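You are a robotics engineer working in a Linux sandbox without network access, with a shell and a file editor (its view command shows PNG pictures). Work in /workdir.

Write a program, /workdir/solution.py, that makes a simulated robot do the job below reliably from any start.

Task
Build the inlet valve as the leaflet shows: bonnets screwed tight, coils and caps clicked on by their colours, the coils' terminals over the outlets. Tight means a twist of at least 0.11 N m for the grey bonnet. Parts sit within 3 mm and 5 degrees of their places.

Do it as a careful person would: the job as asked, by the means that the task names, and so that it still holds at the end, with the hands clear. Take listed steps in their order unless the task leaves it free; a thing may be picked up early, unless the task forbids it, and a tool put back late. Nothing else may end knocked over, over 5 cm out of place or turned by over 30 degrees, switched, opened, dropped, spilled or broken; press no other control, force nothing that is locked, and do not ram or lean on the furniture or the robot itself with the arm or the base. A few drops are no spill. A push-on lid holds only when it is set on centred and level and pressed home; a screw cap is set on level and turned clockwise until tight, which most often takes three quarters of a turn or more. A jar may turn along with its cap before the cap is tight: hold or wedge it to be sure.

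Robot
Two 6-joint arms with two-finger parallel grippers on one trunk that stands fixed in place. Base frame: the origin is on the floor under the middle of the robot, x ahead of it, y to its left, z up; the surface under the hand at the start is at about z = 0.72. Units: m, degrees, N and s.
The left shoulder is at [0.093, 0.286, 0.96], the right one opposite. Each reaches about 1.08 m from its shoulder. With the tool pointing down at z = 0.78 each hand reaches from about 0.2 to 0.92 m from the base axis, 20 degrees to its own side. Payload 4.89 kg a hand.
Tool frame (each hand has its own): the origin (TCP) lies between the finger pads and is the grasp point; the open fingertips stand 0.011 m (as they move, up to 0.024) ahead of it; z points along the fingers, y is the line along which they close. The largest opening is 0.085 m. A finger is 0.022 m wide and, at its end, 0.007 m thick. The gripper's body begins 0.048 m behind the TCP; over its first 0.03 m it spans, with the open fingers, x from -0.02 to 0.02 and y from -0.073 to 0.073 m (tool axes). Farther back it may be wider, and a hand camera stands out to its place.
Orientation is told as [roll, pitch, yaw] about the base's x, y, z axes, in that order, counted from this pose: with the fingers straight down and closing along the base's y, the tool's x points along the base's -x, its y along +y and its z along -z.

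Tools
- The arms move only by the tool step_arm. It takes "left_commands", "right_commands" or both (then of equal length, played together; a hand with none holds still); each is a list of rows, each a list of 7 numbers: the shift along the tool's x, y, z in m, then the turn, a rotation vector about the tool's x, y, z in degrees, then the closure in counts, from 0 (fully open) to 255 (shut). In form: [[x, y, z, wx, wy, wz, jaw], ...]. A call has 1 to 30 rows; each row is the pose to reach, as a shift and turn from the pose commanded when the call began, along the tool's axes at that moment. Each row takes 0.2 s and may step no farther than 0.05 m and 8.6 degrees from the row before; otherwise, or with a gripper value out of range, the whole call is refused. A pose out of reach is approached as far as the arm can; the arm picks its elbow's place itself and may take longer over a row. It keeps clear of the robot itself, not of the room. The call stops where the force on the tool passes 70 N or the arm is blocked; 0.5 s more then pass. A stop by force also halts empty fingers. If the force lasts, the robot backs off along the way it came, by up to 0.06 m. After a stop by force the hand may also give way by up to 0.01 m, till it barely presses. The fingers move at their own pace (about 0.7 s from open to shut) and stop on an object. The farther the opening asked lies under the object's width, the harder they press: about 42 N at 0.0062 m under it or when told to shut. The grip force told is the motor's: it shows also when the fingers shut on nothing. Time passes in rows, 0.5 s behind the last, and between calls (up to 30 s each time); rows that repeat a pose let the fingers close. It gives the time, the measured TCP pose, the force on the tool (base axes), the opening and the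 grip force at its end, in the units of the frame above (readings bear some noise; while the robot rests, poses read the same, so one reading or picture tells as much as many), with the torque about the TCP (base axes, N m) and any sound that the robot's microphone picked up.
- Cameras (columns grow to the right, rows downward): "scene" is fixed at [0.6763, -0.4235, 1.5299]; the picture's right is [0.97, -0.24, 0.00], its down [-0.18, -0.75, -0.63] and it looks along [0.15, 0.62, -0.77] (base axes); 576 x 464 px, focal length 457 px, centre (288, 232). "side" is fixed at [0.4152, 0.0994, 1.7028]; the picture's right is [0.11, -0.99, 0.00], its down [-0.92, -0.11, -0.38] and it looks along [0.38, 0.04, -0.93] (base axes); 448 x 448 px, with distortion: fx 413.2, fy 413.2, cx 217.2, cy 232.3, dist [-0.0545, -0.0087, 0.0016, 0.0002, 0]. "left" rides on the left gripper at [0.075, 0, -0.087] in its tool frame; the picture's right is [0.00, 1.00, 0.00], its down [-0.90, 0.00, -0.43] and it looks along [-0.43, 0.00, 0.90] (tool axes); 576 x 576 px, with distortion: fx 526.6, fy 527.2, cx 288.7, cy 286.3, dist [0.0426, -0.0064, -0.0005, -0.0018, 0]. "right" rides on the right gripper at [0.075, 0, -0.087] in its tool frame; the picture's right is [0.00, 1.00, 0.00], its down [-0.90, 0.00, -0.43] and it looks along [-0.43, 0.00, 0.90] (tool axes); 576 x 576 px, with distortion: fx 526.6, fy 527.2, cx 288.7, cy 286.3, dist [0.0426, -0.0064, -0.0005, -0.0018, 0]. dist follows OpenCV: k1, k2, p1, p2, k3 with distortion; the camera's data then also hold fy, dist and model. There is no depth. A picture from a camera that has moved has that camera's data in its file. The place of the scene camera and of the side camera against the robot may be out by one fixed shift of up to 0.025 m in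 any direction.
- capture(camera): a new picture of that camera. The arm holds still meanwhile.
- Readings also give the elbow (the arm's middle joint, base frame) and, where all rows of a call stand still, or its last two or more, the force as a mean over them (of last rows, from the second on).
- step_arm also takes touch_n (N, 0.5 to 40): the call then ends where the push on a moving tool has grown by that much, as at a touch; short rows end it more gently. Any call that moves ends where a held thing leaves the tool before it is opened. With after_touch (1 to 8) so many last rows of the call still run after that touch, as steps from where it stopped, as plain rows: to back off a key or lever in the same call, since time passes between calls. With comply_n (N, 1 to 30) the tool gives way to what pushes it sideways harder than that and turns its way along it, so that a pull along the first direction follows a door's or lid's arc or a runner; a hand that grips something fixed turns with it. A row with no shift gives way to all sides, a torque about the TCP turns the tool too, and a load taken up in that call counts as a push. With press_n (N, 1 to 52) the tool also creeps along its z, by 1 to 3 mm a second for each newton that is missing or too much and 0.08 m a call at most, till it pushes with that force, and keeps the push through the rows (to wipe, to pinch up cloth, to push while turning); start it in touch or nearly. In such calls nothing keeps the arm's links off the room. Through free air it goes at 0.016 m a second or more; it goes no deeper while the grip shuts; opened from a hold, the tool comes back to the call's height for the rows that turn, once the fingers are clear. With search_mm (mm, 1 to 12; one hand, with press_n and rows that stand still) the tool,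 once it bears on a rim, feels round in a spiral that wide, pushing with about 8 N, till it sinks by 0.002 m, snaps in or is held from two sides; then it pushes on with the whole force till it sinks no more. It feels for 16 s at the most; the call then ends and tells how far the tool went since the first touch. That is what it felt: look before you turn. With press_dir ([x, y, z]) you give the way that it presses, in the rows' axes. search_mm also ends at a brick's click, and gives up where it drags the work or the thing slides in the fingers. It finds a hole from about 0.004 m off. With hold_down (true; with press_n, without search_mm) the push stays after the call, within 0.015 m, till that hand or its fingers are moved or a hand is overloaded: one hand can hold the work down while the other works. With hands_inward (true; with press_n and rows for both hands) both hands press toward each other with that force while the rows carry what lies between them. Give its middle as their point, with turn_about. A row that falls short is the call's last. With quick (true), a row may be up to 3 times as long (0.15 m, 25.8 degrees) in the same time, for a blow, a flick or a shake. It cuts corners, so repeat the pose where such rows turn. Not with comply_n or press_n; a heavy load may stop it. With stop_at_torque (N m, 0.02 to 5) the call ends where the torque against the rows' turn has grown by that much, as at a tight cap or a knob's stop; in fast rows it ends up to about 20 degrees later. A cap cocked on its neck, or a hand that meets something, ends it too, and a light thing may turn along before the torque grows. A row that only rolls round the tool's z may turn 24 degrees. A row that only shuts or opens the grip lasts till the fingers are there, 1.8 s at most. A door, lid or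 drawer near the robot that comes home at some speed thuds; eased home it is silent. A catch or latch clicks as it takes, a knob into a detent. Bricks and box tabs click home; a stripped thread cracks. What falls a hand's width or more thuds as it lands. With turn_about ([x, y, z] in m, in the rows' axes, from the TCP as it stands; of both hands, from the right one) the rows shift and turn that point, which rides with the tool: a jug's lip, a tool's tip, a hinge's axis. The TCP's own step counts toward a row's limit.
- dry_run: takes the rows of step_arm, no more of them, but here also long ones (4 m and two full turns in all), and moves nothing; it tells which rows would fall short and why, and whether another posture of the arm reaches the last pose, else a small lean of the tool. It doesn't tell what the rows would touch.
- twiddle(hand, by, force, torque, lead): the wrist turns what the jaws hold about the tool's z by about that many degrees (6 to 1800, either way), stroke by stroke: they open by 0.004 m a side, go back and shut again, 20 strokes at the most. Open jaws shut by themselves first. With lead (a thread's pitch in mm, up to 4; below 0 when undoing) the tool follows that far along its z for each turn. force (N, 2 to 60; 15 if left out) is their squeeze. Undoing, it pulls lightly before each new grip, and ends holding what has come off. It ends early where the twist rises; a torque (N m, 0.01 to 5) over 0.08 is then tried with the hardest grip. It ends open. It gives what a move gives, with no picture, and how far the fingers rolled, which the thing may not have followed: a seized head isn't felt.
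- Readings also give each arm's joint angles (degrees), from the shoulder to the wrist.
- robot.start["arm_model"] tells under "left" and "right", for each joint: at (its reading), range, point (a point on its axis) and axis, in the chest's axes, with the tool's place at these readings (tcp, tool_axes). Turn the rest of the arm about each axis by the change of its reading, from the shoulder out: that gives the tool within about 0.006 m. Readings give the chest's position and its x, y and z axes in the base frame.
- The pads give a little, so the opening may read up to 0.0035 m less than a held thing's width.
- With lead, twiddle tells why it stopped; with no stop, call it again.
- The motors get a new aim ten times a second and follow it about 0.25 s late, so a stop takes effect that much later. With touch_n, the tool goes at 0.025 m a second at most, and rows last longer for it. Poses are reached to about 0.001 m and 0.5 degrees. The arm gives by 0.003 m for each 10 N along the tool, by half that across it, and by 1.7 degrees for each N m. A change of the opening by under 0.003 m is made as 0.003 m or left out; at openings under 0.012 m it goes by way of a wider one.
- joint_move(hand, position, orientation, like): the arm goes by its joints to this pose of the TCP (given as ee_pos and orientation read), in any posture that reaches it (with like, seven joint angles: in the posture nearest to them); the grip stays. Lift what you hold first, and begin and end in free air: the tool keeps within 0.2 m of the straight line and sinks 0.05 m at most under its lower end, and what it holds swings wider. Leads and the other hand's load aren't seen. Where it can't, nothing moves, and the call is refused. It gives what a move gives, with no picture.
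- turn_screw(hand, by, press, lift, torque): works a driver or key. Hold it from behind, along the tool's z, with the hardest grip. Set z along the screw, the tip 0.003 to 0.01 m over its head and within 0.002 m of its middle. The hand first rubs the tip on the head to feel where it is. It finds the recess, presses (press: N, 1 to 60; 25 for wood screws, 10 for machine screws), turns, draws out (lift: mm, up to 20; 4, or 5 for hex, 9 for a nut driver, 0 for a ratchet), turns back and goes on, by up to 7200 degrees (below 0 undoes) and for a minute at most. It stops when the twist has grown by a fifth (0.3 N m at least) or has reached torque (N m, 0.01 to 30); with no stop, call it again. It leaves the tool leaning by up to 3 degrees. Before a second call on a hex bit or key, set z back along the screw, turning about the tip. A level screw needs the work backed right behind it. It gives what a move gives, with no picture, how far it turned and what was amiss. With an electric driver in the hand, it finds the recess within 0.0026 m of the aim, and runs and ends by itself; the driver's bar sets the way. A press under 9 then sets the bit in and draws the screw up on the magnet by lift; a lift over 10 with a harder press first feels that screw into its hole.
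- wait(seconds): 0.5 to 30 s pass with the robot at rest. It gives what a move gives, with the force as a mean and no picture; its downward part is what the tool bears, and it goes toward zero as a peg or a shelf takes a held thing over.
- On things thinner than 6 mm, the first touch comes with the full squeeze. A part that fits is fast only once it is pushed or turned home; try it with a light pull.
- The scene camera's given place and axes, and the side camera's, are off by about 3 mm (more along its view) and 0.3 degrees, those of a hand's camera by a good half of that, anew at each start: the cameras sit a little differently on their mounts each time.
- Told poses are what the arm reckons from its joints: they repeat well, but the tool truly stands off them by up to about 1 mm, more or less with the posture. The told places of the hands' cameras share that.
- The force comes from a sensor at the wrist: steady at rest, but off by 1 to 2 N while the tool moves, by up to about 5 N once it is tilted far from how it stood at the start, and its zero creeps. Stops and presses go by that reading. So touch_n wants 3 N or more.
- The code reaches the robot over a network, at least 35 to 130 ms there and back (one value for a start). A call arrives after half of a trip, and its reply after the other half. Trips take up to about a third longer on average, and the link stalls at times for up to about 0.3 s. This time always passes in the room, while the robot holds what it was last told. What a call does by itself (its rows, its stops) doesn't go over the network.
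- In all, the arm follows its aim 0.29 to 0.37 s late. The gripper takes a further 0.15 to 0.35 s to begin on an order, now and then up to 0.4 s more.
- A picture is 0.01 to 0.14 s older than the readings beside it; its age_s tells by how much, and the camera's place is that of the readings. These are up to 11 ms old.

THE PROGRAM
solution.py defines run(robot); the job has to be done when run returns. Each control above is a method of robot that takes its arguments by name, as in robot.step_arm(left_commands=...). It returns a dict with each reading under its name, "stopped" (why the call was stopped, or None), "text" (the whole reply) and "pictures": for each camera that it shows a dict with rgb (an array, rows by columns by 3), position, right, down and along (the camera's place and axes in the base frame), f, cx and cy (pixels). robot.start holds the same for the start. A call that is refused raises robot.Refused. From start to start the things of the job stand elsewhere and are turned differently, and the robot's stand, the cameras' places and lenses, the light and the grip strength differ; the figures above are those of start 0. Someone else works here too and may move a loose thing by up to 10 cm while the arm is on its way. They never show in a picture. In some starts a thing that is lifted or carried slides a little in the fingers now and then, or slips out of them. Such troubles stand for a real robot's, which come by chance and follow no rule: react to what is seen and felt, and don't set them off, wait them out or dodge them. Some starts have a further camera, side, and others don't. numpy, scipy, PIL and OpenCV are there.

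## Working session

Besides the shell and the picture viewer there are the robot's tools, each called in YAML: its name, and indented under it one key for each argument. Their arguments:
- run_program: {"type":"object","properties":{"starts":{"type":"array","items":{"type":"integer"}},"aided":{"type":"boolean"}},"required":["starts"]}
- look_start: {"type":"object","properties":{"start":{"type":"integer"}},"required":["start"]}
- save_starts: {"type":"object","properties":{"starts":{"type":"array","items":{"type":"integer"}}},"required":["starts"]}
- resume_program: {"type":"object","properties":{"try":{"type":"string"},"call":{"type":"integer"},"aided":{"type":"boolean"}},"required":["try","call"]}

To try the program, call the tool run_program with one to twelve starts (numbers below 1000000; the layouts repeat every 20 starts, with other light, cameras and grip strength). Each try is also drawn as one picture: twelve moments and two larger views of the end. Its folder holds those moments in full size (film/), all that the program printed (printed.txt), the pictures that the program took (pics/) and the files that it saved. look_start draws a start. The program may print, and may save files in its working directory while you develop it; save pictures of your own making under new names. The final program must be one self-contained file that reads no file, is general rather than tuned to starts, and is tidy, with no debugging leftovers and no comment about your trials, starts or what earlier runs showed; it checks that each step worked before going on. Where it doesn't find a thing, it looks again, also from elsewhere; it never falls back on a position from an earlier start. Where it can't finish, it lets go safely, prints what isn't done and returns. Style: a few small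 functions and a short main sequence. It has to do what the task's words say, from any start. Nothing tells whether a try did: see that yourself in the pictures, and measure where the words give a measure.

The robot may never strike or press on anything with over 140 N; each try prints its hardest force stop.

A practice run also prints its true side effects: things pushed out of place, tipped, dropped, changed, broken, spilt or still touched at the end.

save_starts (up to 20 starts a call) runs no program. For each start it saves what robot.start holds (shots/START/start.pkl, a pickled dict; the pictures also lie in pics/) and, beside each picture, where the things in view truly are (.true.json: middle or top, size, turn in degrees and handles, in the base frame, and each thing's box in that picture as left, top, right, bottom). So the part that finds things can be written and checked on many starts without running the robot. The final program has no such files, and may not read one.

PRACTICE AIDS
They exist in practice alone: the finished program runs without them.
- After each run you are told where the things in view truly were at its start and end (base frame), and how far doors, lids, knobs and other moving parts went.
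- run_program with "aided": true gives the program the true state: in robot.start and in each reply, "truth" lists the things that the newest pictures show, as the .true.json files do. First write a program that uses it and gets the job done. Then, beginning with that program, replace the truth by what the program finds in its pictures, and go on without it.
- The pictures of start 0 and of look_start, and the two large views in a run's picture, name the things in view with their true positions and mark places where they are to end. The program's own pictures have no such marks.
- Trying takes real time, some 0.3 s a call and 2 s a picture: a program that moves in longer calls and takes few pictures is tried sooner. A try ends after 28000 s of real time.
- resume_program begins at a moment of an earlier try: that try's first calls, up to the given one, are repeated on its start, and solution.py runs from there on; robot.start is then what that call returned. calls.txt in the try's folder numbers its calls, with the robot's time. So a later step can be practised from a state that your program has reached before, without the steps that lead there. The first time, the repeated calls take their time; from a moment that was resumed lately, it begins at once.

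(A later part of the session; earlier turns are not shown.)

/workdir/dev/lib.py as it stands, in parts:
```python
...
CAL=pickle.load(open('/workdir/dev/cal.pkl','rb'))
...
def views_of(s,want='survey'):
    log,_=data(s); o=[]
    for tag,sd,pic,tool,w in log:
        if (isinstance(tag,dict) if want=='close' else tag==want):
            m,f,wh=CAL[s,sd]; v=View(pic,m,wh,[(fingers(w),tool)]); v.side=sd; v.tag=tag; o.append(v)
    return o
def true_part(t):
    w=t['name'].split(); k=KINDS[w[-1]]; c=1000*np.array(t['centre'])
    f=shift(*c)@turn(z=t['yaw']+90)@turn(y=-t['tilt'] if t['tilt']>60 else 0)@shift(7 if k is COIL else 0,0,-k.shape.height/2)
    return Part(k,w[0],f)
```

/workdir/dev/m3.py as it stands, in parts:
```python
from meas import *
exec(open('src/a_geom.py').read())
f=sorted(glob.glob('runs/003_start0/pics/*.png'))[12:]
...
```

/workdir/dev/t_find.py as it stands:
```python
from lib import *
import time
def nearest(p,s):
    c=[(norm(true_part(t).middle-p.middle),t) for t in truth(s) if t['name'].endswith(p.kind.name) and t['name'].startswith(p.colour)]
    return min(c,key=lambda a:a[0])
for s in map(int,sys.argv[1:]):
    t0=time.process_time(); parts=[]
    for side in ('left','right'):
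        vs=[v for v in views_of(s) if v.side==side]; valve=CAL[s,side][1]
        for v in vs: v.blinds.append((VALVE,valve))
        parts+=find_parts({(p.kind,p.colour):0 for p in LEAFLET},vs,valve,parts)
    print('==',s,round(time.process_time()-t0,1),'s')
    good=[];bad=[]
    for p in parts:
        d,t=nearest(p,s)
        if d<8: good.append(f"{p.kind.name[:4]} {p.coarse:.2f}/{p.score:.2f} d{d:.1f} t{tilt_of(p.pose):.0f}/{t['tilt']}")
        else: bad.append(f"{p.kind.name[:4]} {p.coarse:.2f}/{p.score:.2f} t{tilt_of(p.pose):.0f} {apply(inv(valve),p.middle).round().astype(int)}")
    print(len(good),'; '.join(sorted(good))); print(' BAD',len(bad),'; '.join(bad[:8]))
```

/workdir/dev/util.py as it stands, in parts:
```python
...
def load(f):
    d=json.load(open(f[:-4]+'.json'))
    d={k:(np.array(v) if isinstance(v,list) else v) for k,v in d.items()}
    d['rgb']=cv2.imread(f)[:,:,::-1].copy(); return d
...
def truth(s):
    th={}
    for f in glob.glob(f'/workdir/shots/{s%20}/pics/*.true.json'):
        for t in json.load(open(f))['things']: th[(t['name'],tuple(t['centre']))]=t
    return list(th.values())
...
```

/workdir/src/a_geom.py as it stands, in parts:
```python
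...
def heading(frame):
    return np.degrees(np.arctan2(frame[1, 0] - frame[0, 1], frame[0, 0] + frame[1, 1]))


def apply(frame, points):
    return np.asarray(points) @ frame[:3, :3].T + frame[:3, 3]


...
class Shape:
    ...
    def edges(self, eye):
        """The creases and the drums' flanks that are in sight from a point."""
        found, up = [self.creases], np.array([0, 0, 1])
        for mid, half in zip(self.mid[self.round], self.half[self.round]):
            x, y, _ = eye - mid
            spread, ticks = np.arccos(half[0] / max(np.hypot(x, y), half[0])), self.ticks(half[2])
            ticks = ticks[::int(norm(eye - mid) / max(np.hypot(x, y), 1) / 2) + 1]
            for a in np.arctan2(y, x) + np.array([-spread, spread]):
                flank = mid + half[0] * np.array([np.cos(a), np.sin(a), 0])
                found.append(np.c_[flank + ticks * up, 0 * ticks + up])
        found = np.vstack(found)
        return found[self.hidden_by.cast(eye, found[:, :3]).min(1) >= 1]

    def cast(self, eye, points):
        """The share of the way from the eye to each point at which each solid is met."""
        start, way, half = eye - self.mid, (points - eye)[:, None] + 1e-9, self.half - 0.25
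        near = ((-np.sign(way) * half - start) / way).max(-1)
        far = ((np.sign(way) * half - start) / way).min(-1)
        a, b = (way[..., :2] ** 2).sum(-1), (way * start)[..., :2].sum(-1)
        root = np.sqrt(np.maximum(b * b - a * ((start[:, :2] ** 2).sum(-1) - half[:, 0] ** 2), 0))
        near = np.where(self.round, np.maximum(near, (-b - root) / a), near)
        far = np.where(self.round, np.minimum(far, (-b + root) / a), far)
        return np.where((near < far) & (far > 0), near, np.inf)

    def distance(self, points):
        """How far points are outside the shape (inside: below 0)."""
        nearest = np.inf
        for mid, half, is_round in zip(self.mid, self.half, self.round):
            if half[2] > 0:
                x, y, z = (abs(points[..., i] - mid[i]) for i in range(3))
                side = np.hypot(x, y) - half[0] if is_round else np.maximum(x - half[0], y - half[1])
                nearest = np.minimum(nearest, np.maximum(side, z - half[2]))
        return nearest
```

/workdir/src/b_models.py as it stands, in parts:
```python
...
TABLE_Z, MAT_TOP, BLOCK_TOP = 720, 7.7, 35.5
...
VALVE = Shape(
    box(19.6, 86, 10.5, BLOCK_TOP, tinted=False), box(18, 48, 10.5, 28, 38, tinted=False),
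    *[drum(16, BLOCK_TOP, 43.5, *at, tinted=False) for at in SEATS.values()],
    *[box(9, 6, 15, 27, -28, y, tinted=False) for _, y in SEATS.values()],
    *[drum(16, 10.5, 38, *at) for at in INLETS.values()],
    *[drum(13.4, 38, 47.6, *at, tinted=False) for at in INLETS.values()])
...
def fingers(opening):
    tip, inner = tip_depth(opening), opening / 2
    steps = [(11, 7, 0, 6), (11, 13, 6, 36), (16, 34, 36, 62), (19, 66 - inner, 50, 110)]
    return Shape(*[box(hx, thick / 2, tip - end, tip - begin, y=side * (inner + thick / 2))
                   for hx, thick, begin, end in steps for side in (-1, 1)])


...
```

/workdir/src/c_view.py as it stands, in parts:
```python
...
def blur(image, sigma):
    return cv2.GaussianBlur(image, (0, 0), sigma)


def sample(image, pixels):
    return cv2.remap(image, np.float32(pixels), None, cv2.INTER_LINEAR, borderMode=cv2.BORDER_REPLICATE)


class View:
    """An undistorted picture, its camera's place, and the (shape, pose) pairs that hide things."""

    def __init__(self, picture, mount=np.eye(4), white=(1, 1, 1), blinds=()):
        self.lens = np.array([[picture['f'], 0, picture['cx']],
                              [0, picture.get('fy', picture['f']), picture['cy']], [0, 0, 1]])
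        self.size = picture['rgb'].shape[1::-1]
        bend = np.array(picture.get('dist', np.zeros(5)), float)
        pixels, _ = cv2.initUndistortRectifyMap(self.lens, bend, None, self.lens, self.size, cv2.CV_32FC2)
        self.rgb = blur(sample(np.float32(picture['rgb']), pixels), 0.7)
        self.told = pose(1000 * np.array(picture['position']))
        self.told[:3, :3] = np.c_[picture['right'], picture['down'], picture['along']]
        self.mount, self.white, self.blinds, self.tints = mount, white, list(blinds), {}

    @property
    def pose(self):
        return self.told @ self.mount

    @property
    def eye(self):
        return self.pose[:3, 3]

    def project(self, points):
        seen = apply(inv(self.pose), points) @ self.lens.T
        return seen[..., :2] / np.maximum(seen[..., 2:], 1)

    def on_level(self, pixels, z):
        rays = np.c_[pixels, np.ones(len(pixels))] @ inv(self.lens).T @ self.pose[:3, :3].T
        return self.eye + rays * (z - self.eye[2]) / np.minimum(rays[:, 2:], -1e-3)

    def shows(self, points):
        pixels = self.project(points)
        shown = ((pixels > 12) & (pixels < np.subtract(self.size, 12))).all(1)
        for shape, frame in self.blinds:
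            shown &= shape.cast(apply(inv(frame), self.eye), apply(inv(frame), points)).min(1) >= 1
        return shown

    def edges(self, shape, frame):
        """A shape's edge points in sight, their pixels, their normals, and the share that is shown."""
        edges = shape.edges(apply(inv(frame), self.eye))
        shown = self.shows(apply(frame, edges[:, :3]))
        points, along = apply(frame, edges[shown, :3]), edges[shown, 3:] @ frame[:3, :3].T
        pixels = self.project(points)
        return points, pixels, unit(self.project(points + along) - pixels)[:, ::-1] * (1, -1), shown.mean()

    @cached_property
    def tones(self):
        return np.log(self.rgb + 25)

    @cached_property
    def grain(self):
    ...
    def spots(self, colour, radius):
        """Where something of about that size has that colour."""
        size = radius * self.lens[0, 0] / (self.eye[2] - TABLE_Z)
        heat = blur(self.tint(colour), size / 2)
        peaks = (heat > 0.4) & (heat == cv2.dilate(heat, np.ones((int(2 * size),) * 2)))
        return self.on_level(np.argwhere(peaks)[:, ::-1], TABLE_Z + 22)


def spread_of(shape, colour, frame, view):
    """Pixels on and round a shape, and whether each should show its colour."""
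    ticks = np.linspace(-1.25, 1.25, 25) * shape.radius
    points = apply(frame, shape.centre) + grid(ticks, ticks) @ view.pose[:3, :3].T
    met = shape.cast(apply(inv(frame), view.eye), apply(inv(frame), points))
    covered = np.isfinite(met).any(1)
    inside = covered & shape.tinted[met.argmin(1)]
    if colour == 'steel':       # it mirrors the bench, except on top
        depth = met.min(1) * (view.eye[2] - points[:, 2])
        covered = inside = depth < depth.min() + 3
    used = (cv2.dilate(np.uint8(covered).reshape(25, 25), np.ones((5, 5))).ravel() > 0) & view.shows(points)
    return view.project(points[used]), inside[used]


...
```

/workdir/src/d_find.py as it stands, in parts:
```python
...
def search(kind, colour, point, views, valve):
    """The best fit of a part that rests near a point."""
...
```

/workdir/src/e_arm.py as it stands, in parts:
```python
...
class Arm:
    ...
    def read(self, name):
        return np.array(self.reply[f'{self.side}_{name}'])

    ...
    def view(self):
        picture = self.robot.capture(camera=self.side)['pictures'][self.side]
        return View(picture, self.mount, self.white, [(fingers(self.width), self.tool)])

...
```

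View /workdir/v/m.png

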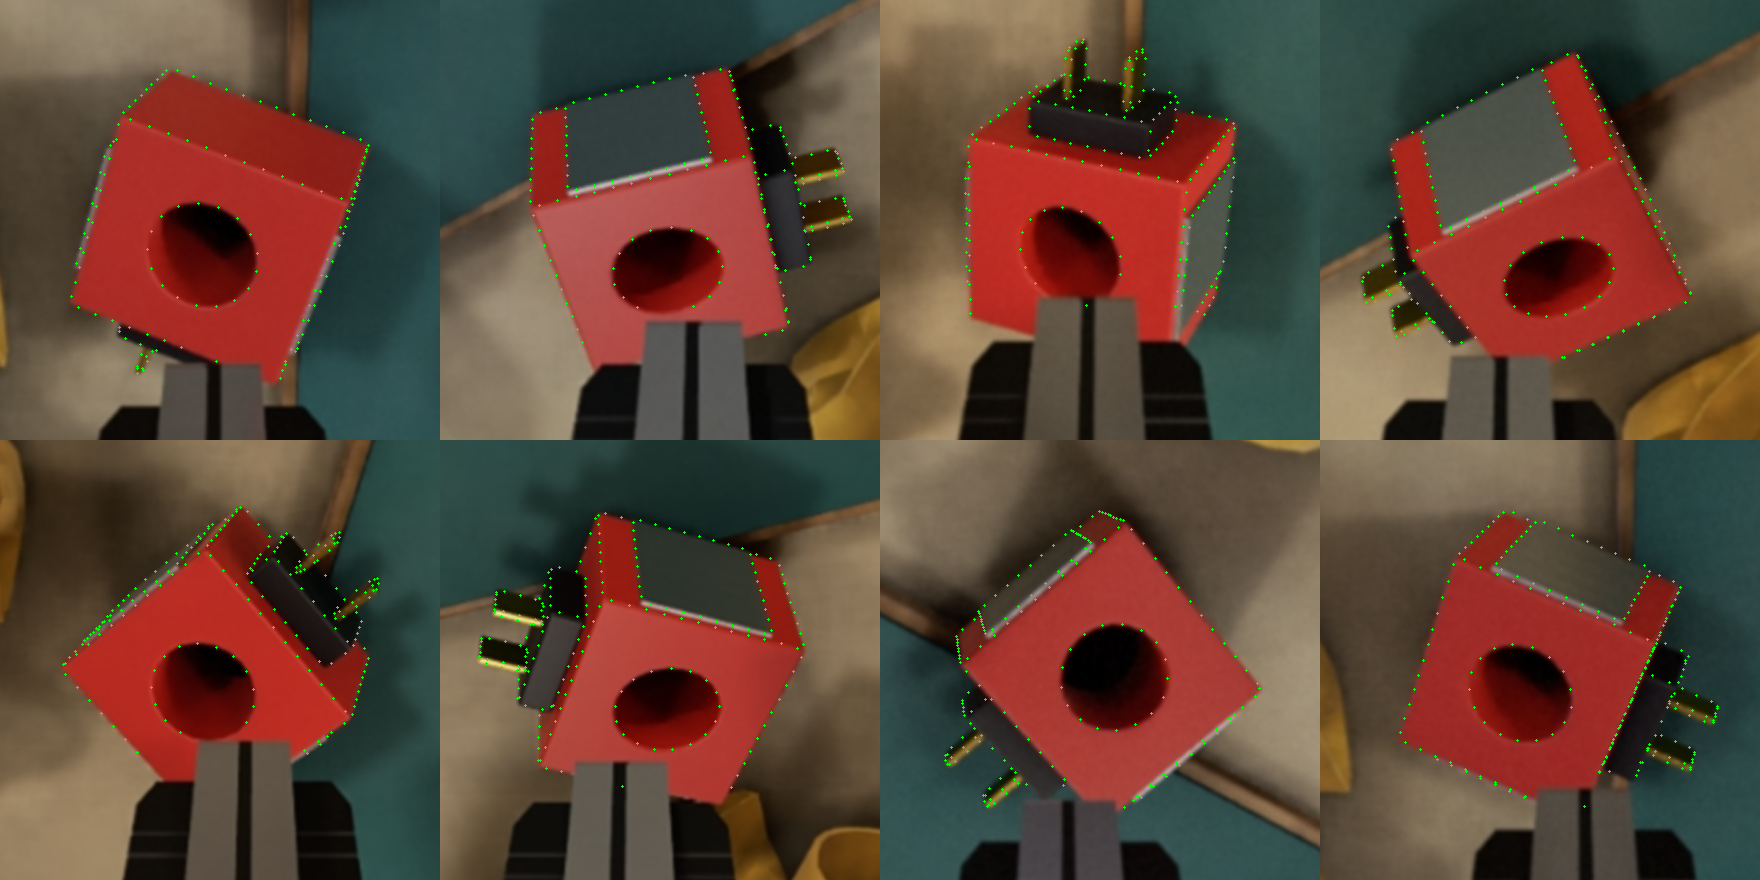

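```bash
cd /workdir && python3 - <<'EOF'
p='src/a_geom.py'; s=open(p).read()
a=s.index("    def cast(")
s=s[:a]+'''    def cast(self, eye, points):
        """For each solid: the share of the way from the eye to each point at which it is met."""
        start, half = (eye - self.mid).T[..., None], self.half.T[..., None] - 0.25
        way = (points - eye).T[:, None] + 1e-9
        near, far = (-start / way - half / abs(way)).max(0), (-start / way + half / abs(way)).min(0)
        a, b = (way[:2] ** 2).sum(0), (way * start)[:2].sum(0)
        root = np.sqrt(np.maximum(b * b - a * ((start[:2] ** 2).sum(0) - half[0] ** 2), 0))
        root[~self.round] = np.inf
        near, far = np.maximum(near, (-b - root) / a), np.minimum(far, (-b + root) / a)
        return np.where((near < far) & (far > 0), near, np.inf)

'''+s[s.index("    def distance("):]
s=s.replace("found[:, :3]).min(1) >= 1]","found[:, :3]).min(0) >= 1]")
s=s.replace('''def apply(frame, points):
    return np.asarray(points) @ frame[:3, :3].T + frame[:3, 3]
''','''def apply(frame, points):
    return np.asarray(points) @ frame[:3, :3].T + frame[:3, 3]
''')
open(p,'w').write(s)

p='src/c_view.py'; s=open(p).read()
a=s.index("class View:"); b=s.index("    def edges(self, shape, frame)")
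s=s[:a]+'''class View:
    """An undistorted picture, its camera's place, and how far off known things block the sight."""

    def __init__(self, picture, mount=np.eye(4), white=(1, 1, 1)):
        self.lens = np.array([[picture['f'], 0, picture['cx']],
                              [0, picture.get('fy', picture['f']), picture['cy']], [0, 0, 1]])
        width, height = self.size = picture['rgb'].shape[1::-1]
        bend = np.array(picture.get('dist', np.zeros(5)), float)
        pixels, _ = cv2.initUndistortRectifyMap(self.lens, bend, None, self.lens, self.size, cv2.CV_32FC2)
        self.rgb = blur(sample(np.float32(picture['rgb']), pixels), 0.7)
        self.told = pose(1000 * np.array(picture['position']))
        self.told[:3, :3] = np.c_[picture['right'], picture['down'], picture['along']]
        self.depth = np.pad(np.full((height // 3 - 6, width // 3 - 6), np.inf), 3)
        self.mount, self.white, self.tints = mount, white, {}

    @property
    def pose(self):
        return self.told @ self.mount

    @property
    def eye(self):
        return self.pose[:3, 3]

    def project(self, points):
        seen = (points - self.eye) @ self.pose[:3, :3] @ self.lens.T
        return seen[..., :2] / np.maximum(seen[..., 2:], 1)

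    def rays(self, pixels):
        return np.c_[pixels, np.ones(len(pixels))] @ inv(self.lens).T @ self.pose[:3, :3].T

    def hide(self, things):
        """Notes that these (shape, pose) pairs hide what is behind them."""
        points = self.eye + self.rays(3 * np.argwhere(self.depth >= 0)[:, ::-1] + 1)
        for shape, frame in things:
            depth = shape.cast(apply(inv(frame), self.eye), apply(inv(frame), points)).min(0)
            self.depth = np.minimum(self.depth, depth.reshape(self.depth.shape).clip(0))
        return self

    def shows(self, points):
        column, row = np.clip(self.project(points), 0, np.subtract(self.size, 4)).astype(int).T // 3
        return abs((points - self.eye) @ self.pose[:3, 2]) < self.depth[row, column]

'''+s[b:]
s=s.replace('''        return self.on_level(np.argwhere(peaks)[:, ::-1], TABLE_Z + 22)
''','''        rays = self.rays(np.argwhere(peaks)[:, ::-1])
        spots = self.eye + rays * (TABLE_Z + 22 - self.eye[2]) / np.minimum(rays[:, 2:], -1e-3)
        return spots[self.shows(spots)]
''')
s=s.replace("np.isfinite(met).any(1)","np.isfinite(met).any(0)").replace("met.argmin(1)","met.argmin(0)").replace("met.min(1)","met.min(0)")
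open(p,'w').write(s)

p='src/e_arm.py'; s=open(p).read()
s=s.replace("View(picture, self.mount, self.white, [(fingers(self.width), self.tool)])","View(picture, self.mount, self.white).hide([(fingers(self.width), self.tool)])")
open(p,'w').write(s)
p='dev/lib.py'; s=open(p).read()
s=s.replace("View(pic,m,wh,[(fingers(w),tool)])","View(pic,m,wh).hide([(fingers(w),tool)])").replace("[a-e]_","[a-h]_")
open(p,'w').write(s)
p='dev/t_find.py'; s=open(p).read()
s=s.replace("v.blinds.append((VALVE,valve))","v.hide([(VALVE,valve)])").replace("bad[:8]","bad[:4]")
open(p,'w').write(s)
EOF
export OMP_NUM_THREADS=1 OPENBLAS_NUM_THREADS=1; python3 dev/t_find.py 25 30 > /tmp/a & python3 -m cProfile -s tottime dev/t_find.py 2 | head -16 | cut -c1-700; wait; cat /tmp/a; ls v | head -40; ls runs
```

```text
== 2 60.5 s
15 bonn 0.55/0.67 d0.7 t105/105; bonn 0.58/0.85 d3.0 t104/105; bonn 0.66/0.82 d0.5 t0/0; cap 0.74/0.83 d1.2 t91/90; cap 0.76/0.93 d1.5 t0/0; coil 0.67/0.82 d1.2 t0/0; coil 0.67/0.83 d1.2 t0/0; diap 0.49/0.64 d0.7 t103/105; diap 0.58/0.70 d0.9 t0/0; diap 0.65/0.80 d0.8 t0/0; plun 0.49/0.58 d0.9 t0/0; plun 0.49/0.60 d1.2 t1/0; plun 0.54/0.63 d1.8 t0/0; stra 0.67/0.80 d0.9 t0/0; stra 0.71/0.78 d1.2 t3/0
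 BAD 16 stra 0.27/0.35 t158 [-67  12  23]; plun 0.22/0.34 t12 [ 24 158  20]; stra 0.26/0.34 t11 [ 24 258  21]; plun 0.25/0.32 t78 [139 296  13]
         7845624 function calls (7759119 primitive calls) in 61.923 seconds

   Ordered by: internal time

   ncalls  tottime  percall  cumtime  percall filename:lineno(function)
     4625   16.478    0.004   50.957    0.011 <string>:131(match)
    22890    8.960    0.000    8.960    0.000 {remap}
   228120    6.245    0.000    6.245    0.000 {method 'reduce' of 'numpy.ufunc' objects}
    23295    5.910    0.000   11.607    0.000 <string>:118(cast)
    13005    2.205    0.000    8.469    0.001 <string>:105(edges)
    22890    2.021    0.000   10.982    0.000 <string>:17(sample)
    87729    1.594    0.000    1.994    0.000 <string>:44(project)
    74421    1.323    0.000    1.759    0.000 _index_tricks_impl.py:344(__getitem__)
== 25 33.9 s
15 bonn 0.51/0.82 d1.1 t84/85; bonn 0.62/0.73 d0.8 t105/105; cap 0.72/0.87 d1.0 t0/0; cap 0.80/0.91 d0.9 t0/0; coil 0.49/0.75 d1.4 t0/0; coil 0.66/0.83 d1.2 t0/0; coil 0.70/0.82 d0.8 t0/0; diap 0.68/0.75 d0.7 t0/0; diap 0.73/0.85 d1.2 t0/0; diap 0.77/0.91 d0.7 t0/0; plun 0.44/0.61 d1.2 t0/0; plun 0.46/0.54 d0.4 t0/0; plun 0.50/0.61 d2.3 t12/0; stra 0.68/0.81 d1.3 t0/0; stra 0.70/0.80 d1.3 t0/0
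 BAD 9 plun 0.23/0.35 t80 [-54 -24  11]; plun 0.32/0.35 t79 [170 171  13]; plun 0.33/0.32 t90 [154 131  13]; plun 0.45/0.53 t8 [ 116 -389   14]
== 30 41.7 s
14 bonn 0.58/0.76 d0.9 t105/105; bonn 0.65/0.80 d0.9 t0/0; cap 0.71/0.91 d0.9 t0/0; cap 0.74/0.92 d0.8 t0/0; coil 0.65/0.81 d0.3 t0/0; coil 0.67/0.82 d0.4 t0/0; diap 0.65/0.77 d1.9 t0/0; diap 0.65/0.82 d1.5 t0/0; diap 0.69/0.82 d1.7 t0/0; plun 0.49/0.58 d1.2 t0/0; plun 0.49/0.63 d0.9 t177/0; plun 0.56/0.66 d1.0 t0/0; stra 0.64/0.74 d1.4 t90/89; stra 0.71/0.82 d0.9 t0/0
 BAD 14 plun 0.29/0.39 t151 [173 177  26]; plun 0.34/0.32 t88 [149 150  15]; plun 0.28/0.30 t91 [-46  63  13]; plun 0.24/0.28 t76 [-65 315  13]
m.png
m1.png
scene0.png
scene1.png
side0.png
side1.png
002_start0
003_start0
004_start0
005_start0
006_start2
006_start8
007_start24
007_start25
007_start27
007_start29
007_start30
007_start31
007_start32
007_start33
007_start35
007_start36
007_start38
007_start39
```

```bash
cd /workdir && cat > /tmp/t.py <<'EOF'
import sys; sys.path.insert(0,'/workdir/dev')
from lib import *
for s in (24,25,27,36):
    vs=[v for v in views_of(s) if v.side=='right']
    for t in truth(s):
        if 'strainer' in t['name']:
            p=true_part(t); q=search(p.kind,p.colour,p.middle,vs,CAL[s,'right'][1]); print(t['yaw'],heading(p.pose).round(),heading(q.pose).round())
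d=pickle.load(open('shots/0/start.pkl','rb')); print(d['arm_model']['left']['point'][0], d['chest position'])
EOF
python3 /tmp/t.py; tail -30 runs/004_start0/printed.txt | cut -c1-420; ls runs/002_start0/pics | head -30 | tr '\n' ' '
```

```text
-149.0 -59.0 32.0
63.0 153.0 62.0
48.0 138.0 48.0
26.0 116.0 26.0
90.0 180.0 87.0
-144.0 -54.0 36.0
56.0 146.0 56.0
58.0 148.0 61.0
[0.06, 0.42, 0.0] [0.0, -0.0001, 0.9601]
chest position: [0.0, -0.0001, 0.9601]
chest axes: [[1.0, 0.0, 0.0], [0.0, 1.0, 0.0], [0.0, 0.0, 1.0]]
fingers rolled: 900.0
strokes: 7
open 171.8 [789.1 164.1 807.2] [-0.1  1.  -1. ] F [-0.7  0.2  0.4] M [-0.03 -0.09  0.  ] w 0.0284 0.0 {}
[('black diaphragm', [0.79, 0.164, 0.765], -135.0, 0, [0.756, 0.775]), ('steel plunger', [0.79, 0.164, 0.78], 15.0, 0, [0.765, 0.795]), ('grey bonnet', [0.789, 0.164, 0.783], 89.0, 0, [0.757, 0.809])]
grip 181.3 [669.2 -10.5 759.2] [  0.2   0.1 -33.8] F [-0.1 -0.6  0.9] M [ 0.08 -0.01  0.03] w 0.004 37.5 {}
hover 186.4 [841.3  68.1 812.7] [ 0.  -0.1 -0.3] F [0.6 0.4 0.3] M [-0.04  0.1   0.03] w 0.004 38.0 {}
hover2 187.4 [842.2  67.6 812.6] [ 0.  -0.1  0.2] F [-0.1 -0.1  0.2] M [0.01 0.01 0.01] w 0.004 38.2 {}
down 189.8 [842.   68.3 793.2] [ 0.1 -0.1 -0.3] F [ 0.1 -0.3  3.6] M [0.07 0.02 0.02] w 0.004 38.1 {}
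search 207.0 [843.1  67.3 793. ] [0.3 0.2 0.4] F [-3.3  3.3  8.1] M [0.09 0.25 0.03] w 0.004 37.6 {'right hand out of reach, approached as far as the arm can': 'row 5 (row 5: joint 3 at its end (1 is at the shoulder); short by 0.0 m and 0.0 degrees)', 'the right tool went since the first touch': [0.0013, -0.0006, 0.0]}
open 208.8 [843.2  67.2 793. ] [0.3 0.2 0.4] F [ 0.7 -0.4 -0.2] M [0.04 0.12 0.01] w 0.016 0.1 {}
[('orange inlet strainer', [0.843, 0.068, 0.767], -180.0, 0, [0.754, 0.781])]
grip 217.2 [780.8 -36.4 762. ] [ 0.  -0.2 89.8] F [-0.8  0.3  0.5] M [-0.05 -0.1   0.05] w 0.0332 41.9 {}
hover 223.3 [842.1  67.  823.4] [ 0.  -0.6  0.1] F [ 0.4  0.6 -0.4] M [-0.09  0.06  0.03] w 0.0332 41.6 {}
hover2 224.3 [841.1  67.6 823.4] [ 0.  -0.6  0.1] F [ 0.2  0.  -0.4] M [0.01 0.04 0.02] w 0.0332 41.4 {}
STOP stopped in row 11 (right hand): the force on the tool changed by as much as was asked; the commanded pose now lies on the row's line, as far along as the tool got
down 227.2 [842.6  68.  800. ] [ 0.  -0.1  0.1] F [ 0.2 -0.3 -0.8] M [0.05 0.03 0.01] w 0.0332 41.8 {'stopped': "stopped in row 11 (right hand): the force on the tool changed by as much as was asked; the commanded pose now lies on the row's line, as far along as the tool got", 'stopped in row 11 (right hand)': "the force on the tool changed by as much as was asked; the commanded pose now lies on the row's line, as fa
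STOP stopped in row 5 (right hand): it sank and bears again, or is held from two sides; the commanded pose is now the measured one
search 237.2 [842.4  66.8 791.4] [ 1.  -0.4 -0.1] F [0.5 0.6 3.4] M [-0.13  0.02  0.05] w 0.0332 41.4 {'stopped': 'stopped in row 5 (right hand): it sank and bears again, or is held from two sides; the commanded pose is now the measured one', 'right hand out of reach, approached as far as the arm can': 'row 5 (row 5: joint 3 at its end (1 is at the shoulder); short by 0.0 m and 0.0 degrees)', 'the right tool went sin
open 238.6 [843.3  66.4 790.8] [ 0.9 -0.4 -0.1] F [-0.5 -0.1  0. ] M [ 0.   -0.07  0.03] w 0.0452 0.1 {}
[('orange inlet strainer', [0.842, 0.067, 0.767], -180.0, 0, [0.754, 0.781]), ('blue inlet cap', [0.842, 0.067, 0.772], -170.0, 0, [0.758, 0.785])]
grip 245.7 [ 896.3 -182.2  759.2] [-0.2  0.1  0. ] F [0.9 0.2 0.3] M [-0.08  0.11  0.02] w 0.0376 41.5 {}
hover 251.0 [800.8 118.4 871. ] [ 0.5 -0.6  0. ] F [ 0.4 -1.  -0.4] M [ 0.15  0.06 -0.01] w 0.0376 41.5 {'right hand out of reach, approached as far as the arm can': 'row 2 (row 2: joint 3 at its end (1 is at the shoulder); short by 0.018 m and 0.0 degrees)'}
hover2 252.1 [797.5 124.9 865.5] [ 0.5 -0.7  0. ] F [ 0.8 -0.1  0. ] M [0.01 0.13 0.03] w 0.0376 42.1 {'right hand out of reach, approached as far as the arm can': 'row 1 (row 1: joint 3 at its end (1 is at the shoulder); short by 0.018 m and 1.0 degrees)'}
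down 254.8 [792.4 137.8 843.4] [ 0.5 -0.7  0. ] F [-0.1  0.1  0. ] M [-0.03 -0.01  0.03] w 0.0376 42.2 {'right hand out of reach, approached as far as the arm can': 'row 10 (row 10: joint 3 at its end (1 is at the shoulder); short by 0.004 m and 0.0 degrees)'}
STOP stopped in row 5 (right hand): it sank and bears again, or is held from two sides; the commanded pose is now the measured one
search 263.7 [793.2 131.1 827.9] [9.9 0.3 2. ] F [ 0.  -1.1  2. ] M [0.07 0.02 0.03] w 0.0376 41.7 {'stopped': 'stopped in row 5 (right hand): it sank and bears again, or is held from two sides; the commanded pose is now the measured one', 'the right tool went since the first touch': [-0.0002, -0.006, -0.011], 'stopped in row 5 (right hand)': 'it sank and bears again, or is held from two sides; the commanded pose is 
open 265.3 [793.2 131.  826.9] [9.8 0.2 2. ] F [-0.1  0.1  0.6] M [-0.01 -0.02  0.02] w 0.0504 0.0 {}
[('red coil', [0.787, 0.129, 0.778], -92.0, 44, [0.755, 0.801])]
000_left.json 000_left.png 000_right.json 000_right.png 000_scene.json 000_scene.png 000_side.json 000_side.png 004_left.json 004_left.png 006_left.json 006_left.png 008_left.json 008_left.png 010_left.json 010_left.png 013_left.json 013_left.png 015_left.json 015_left.png 017_left.json 017_left.png 021_left.json 021_left.png 023_left.json 023_left.png 025_left.json 025_left.png 
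```

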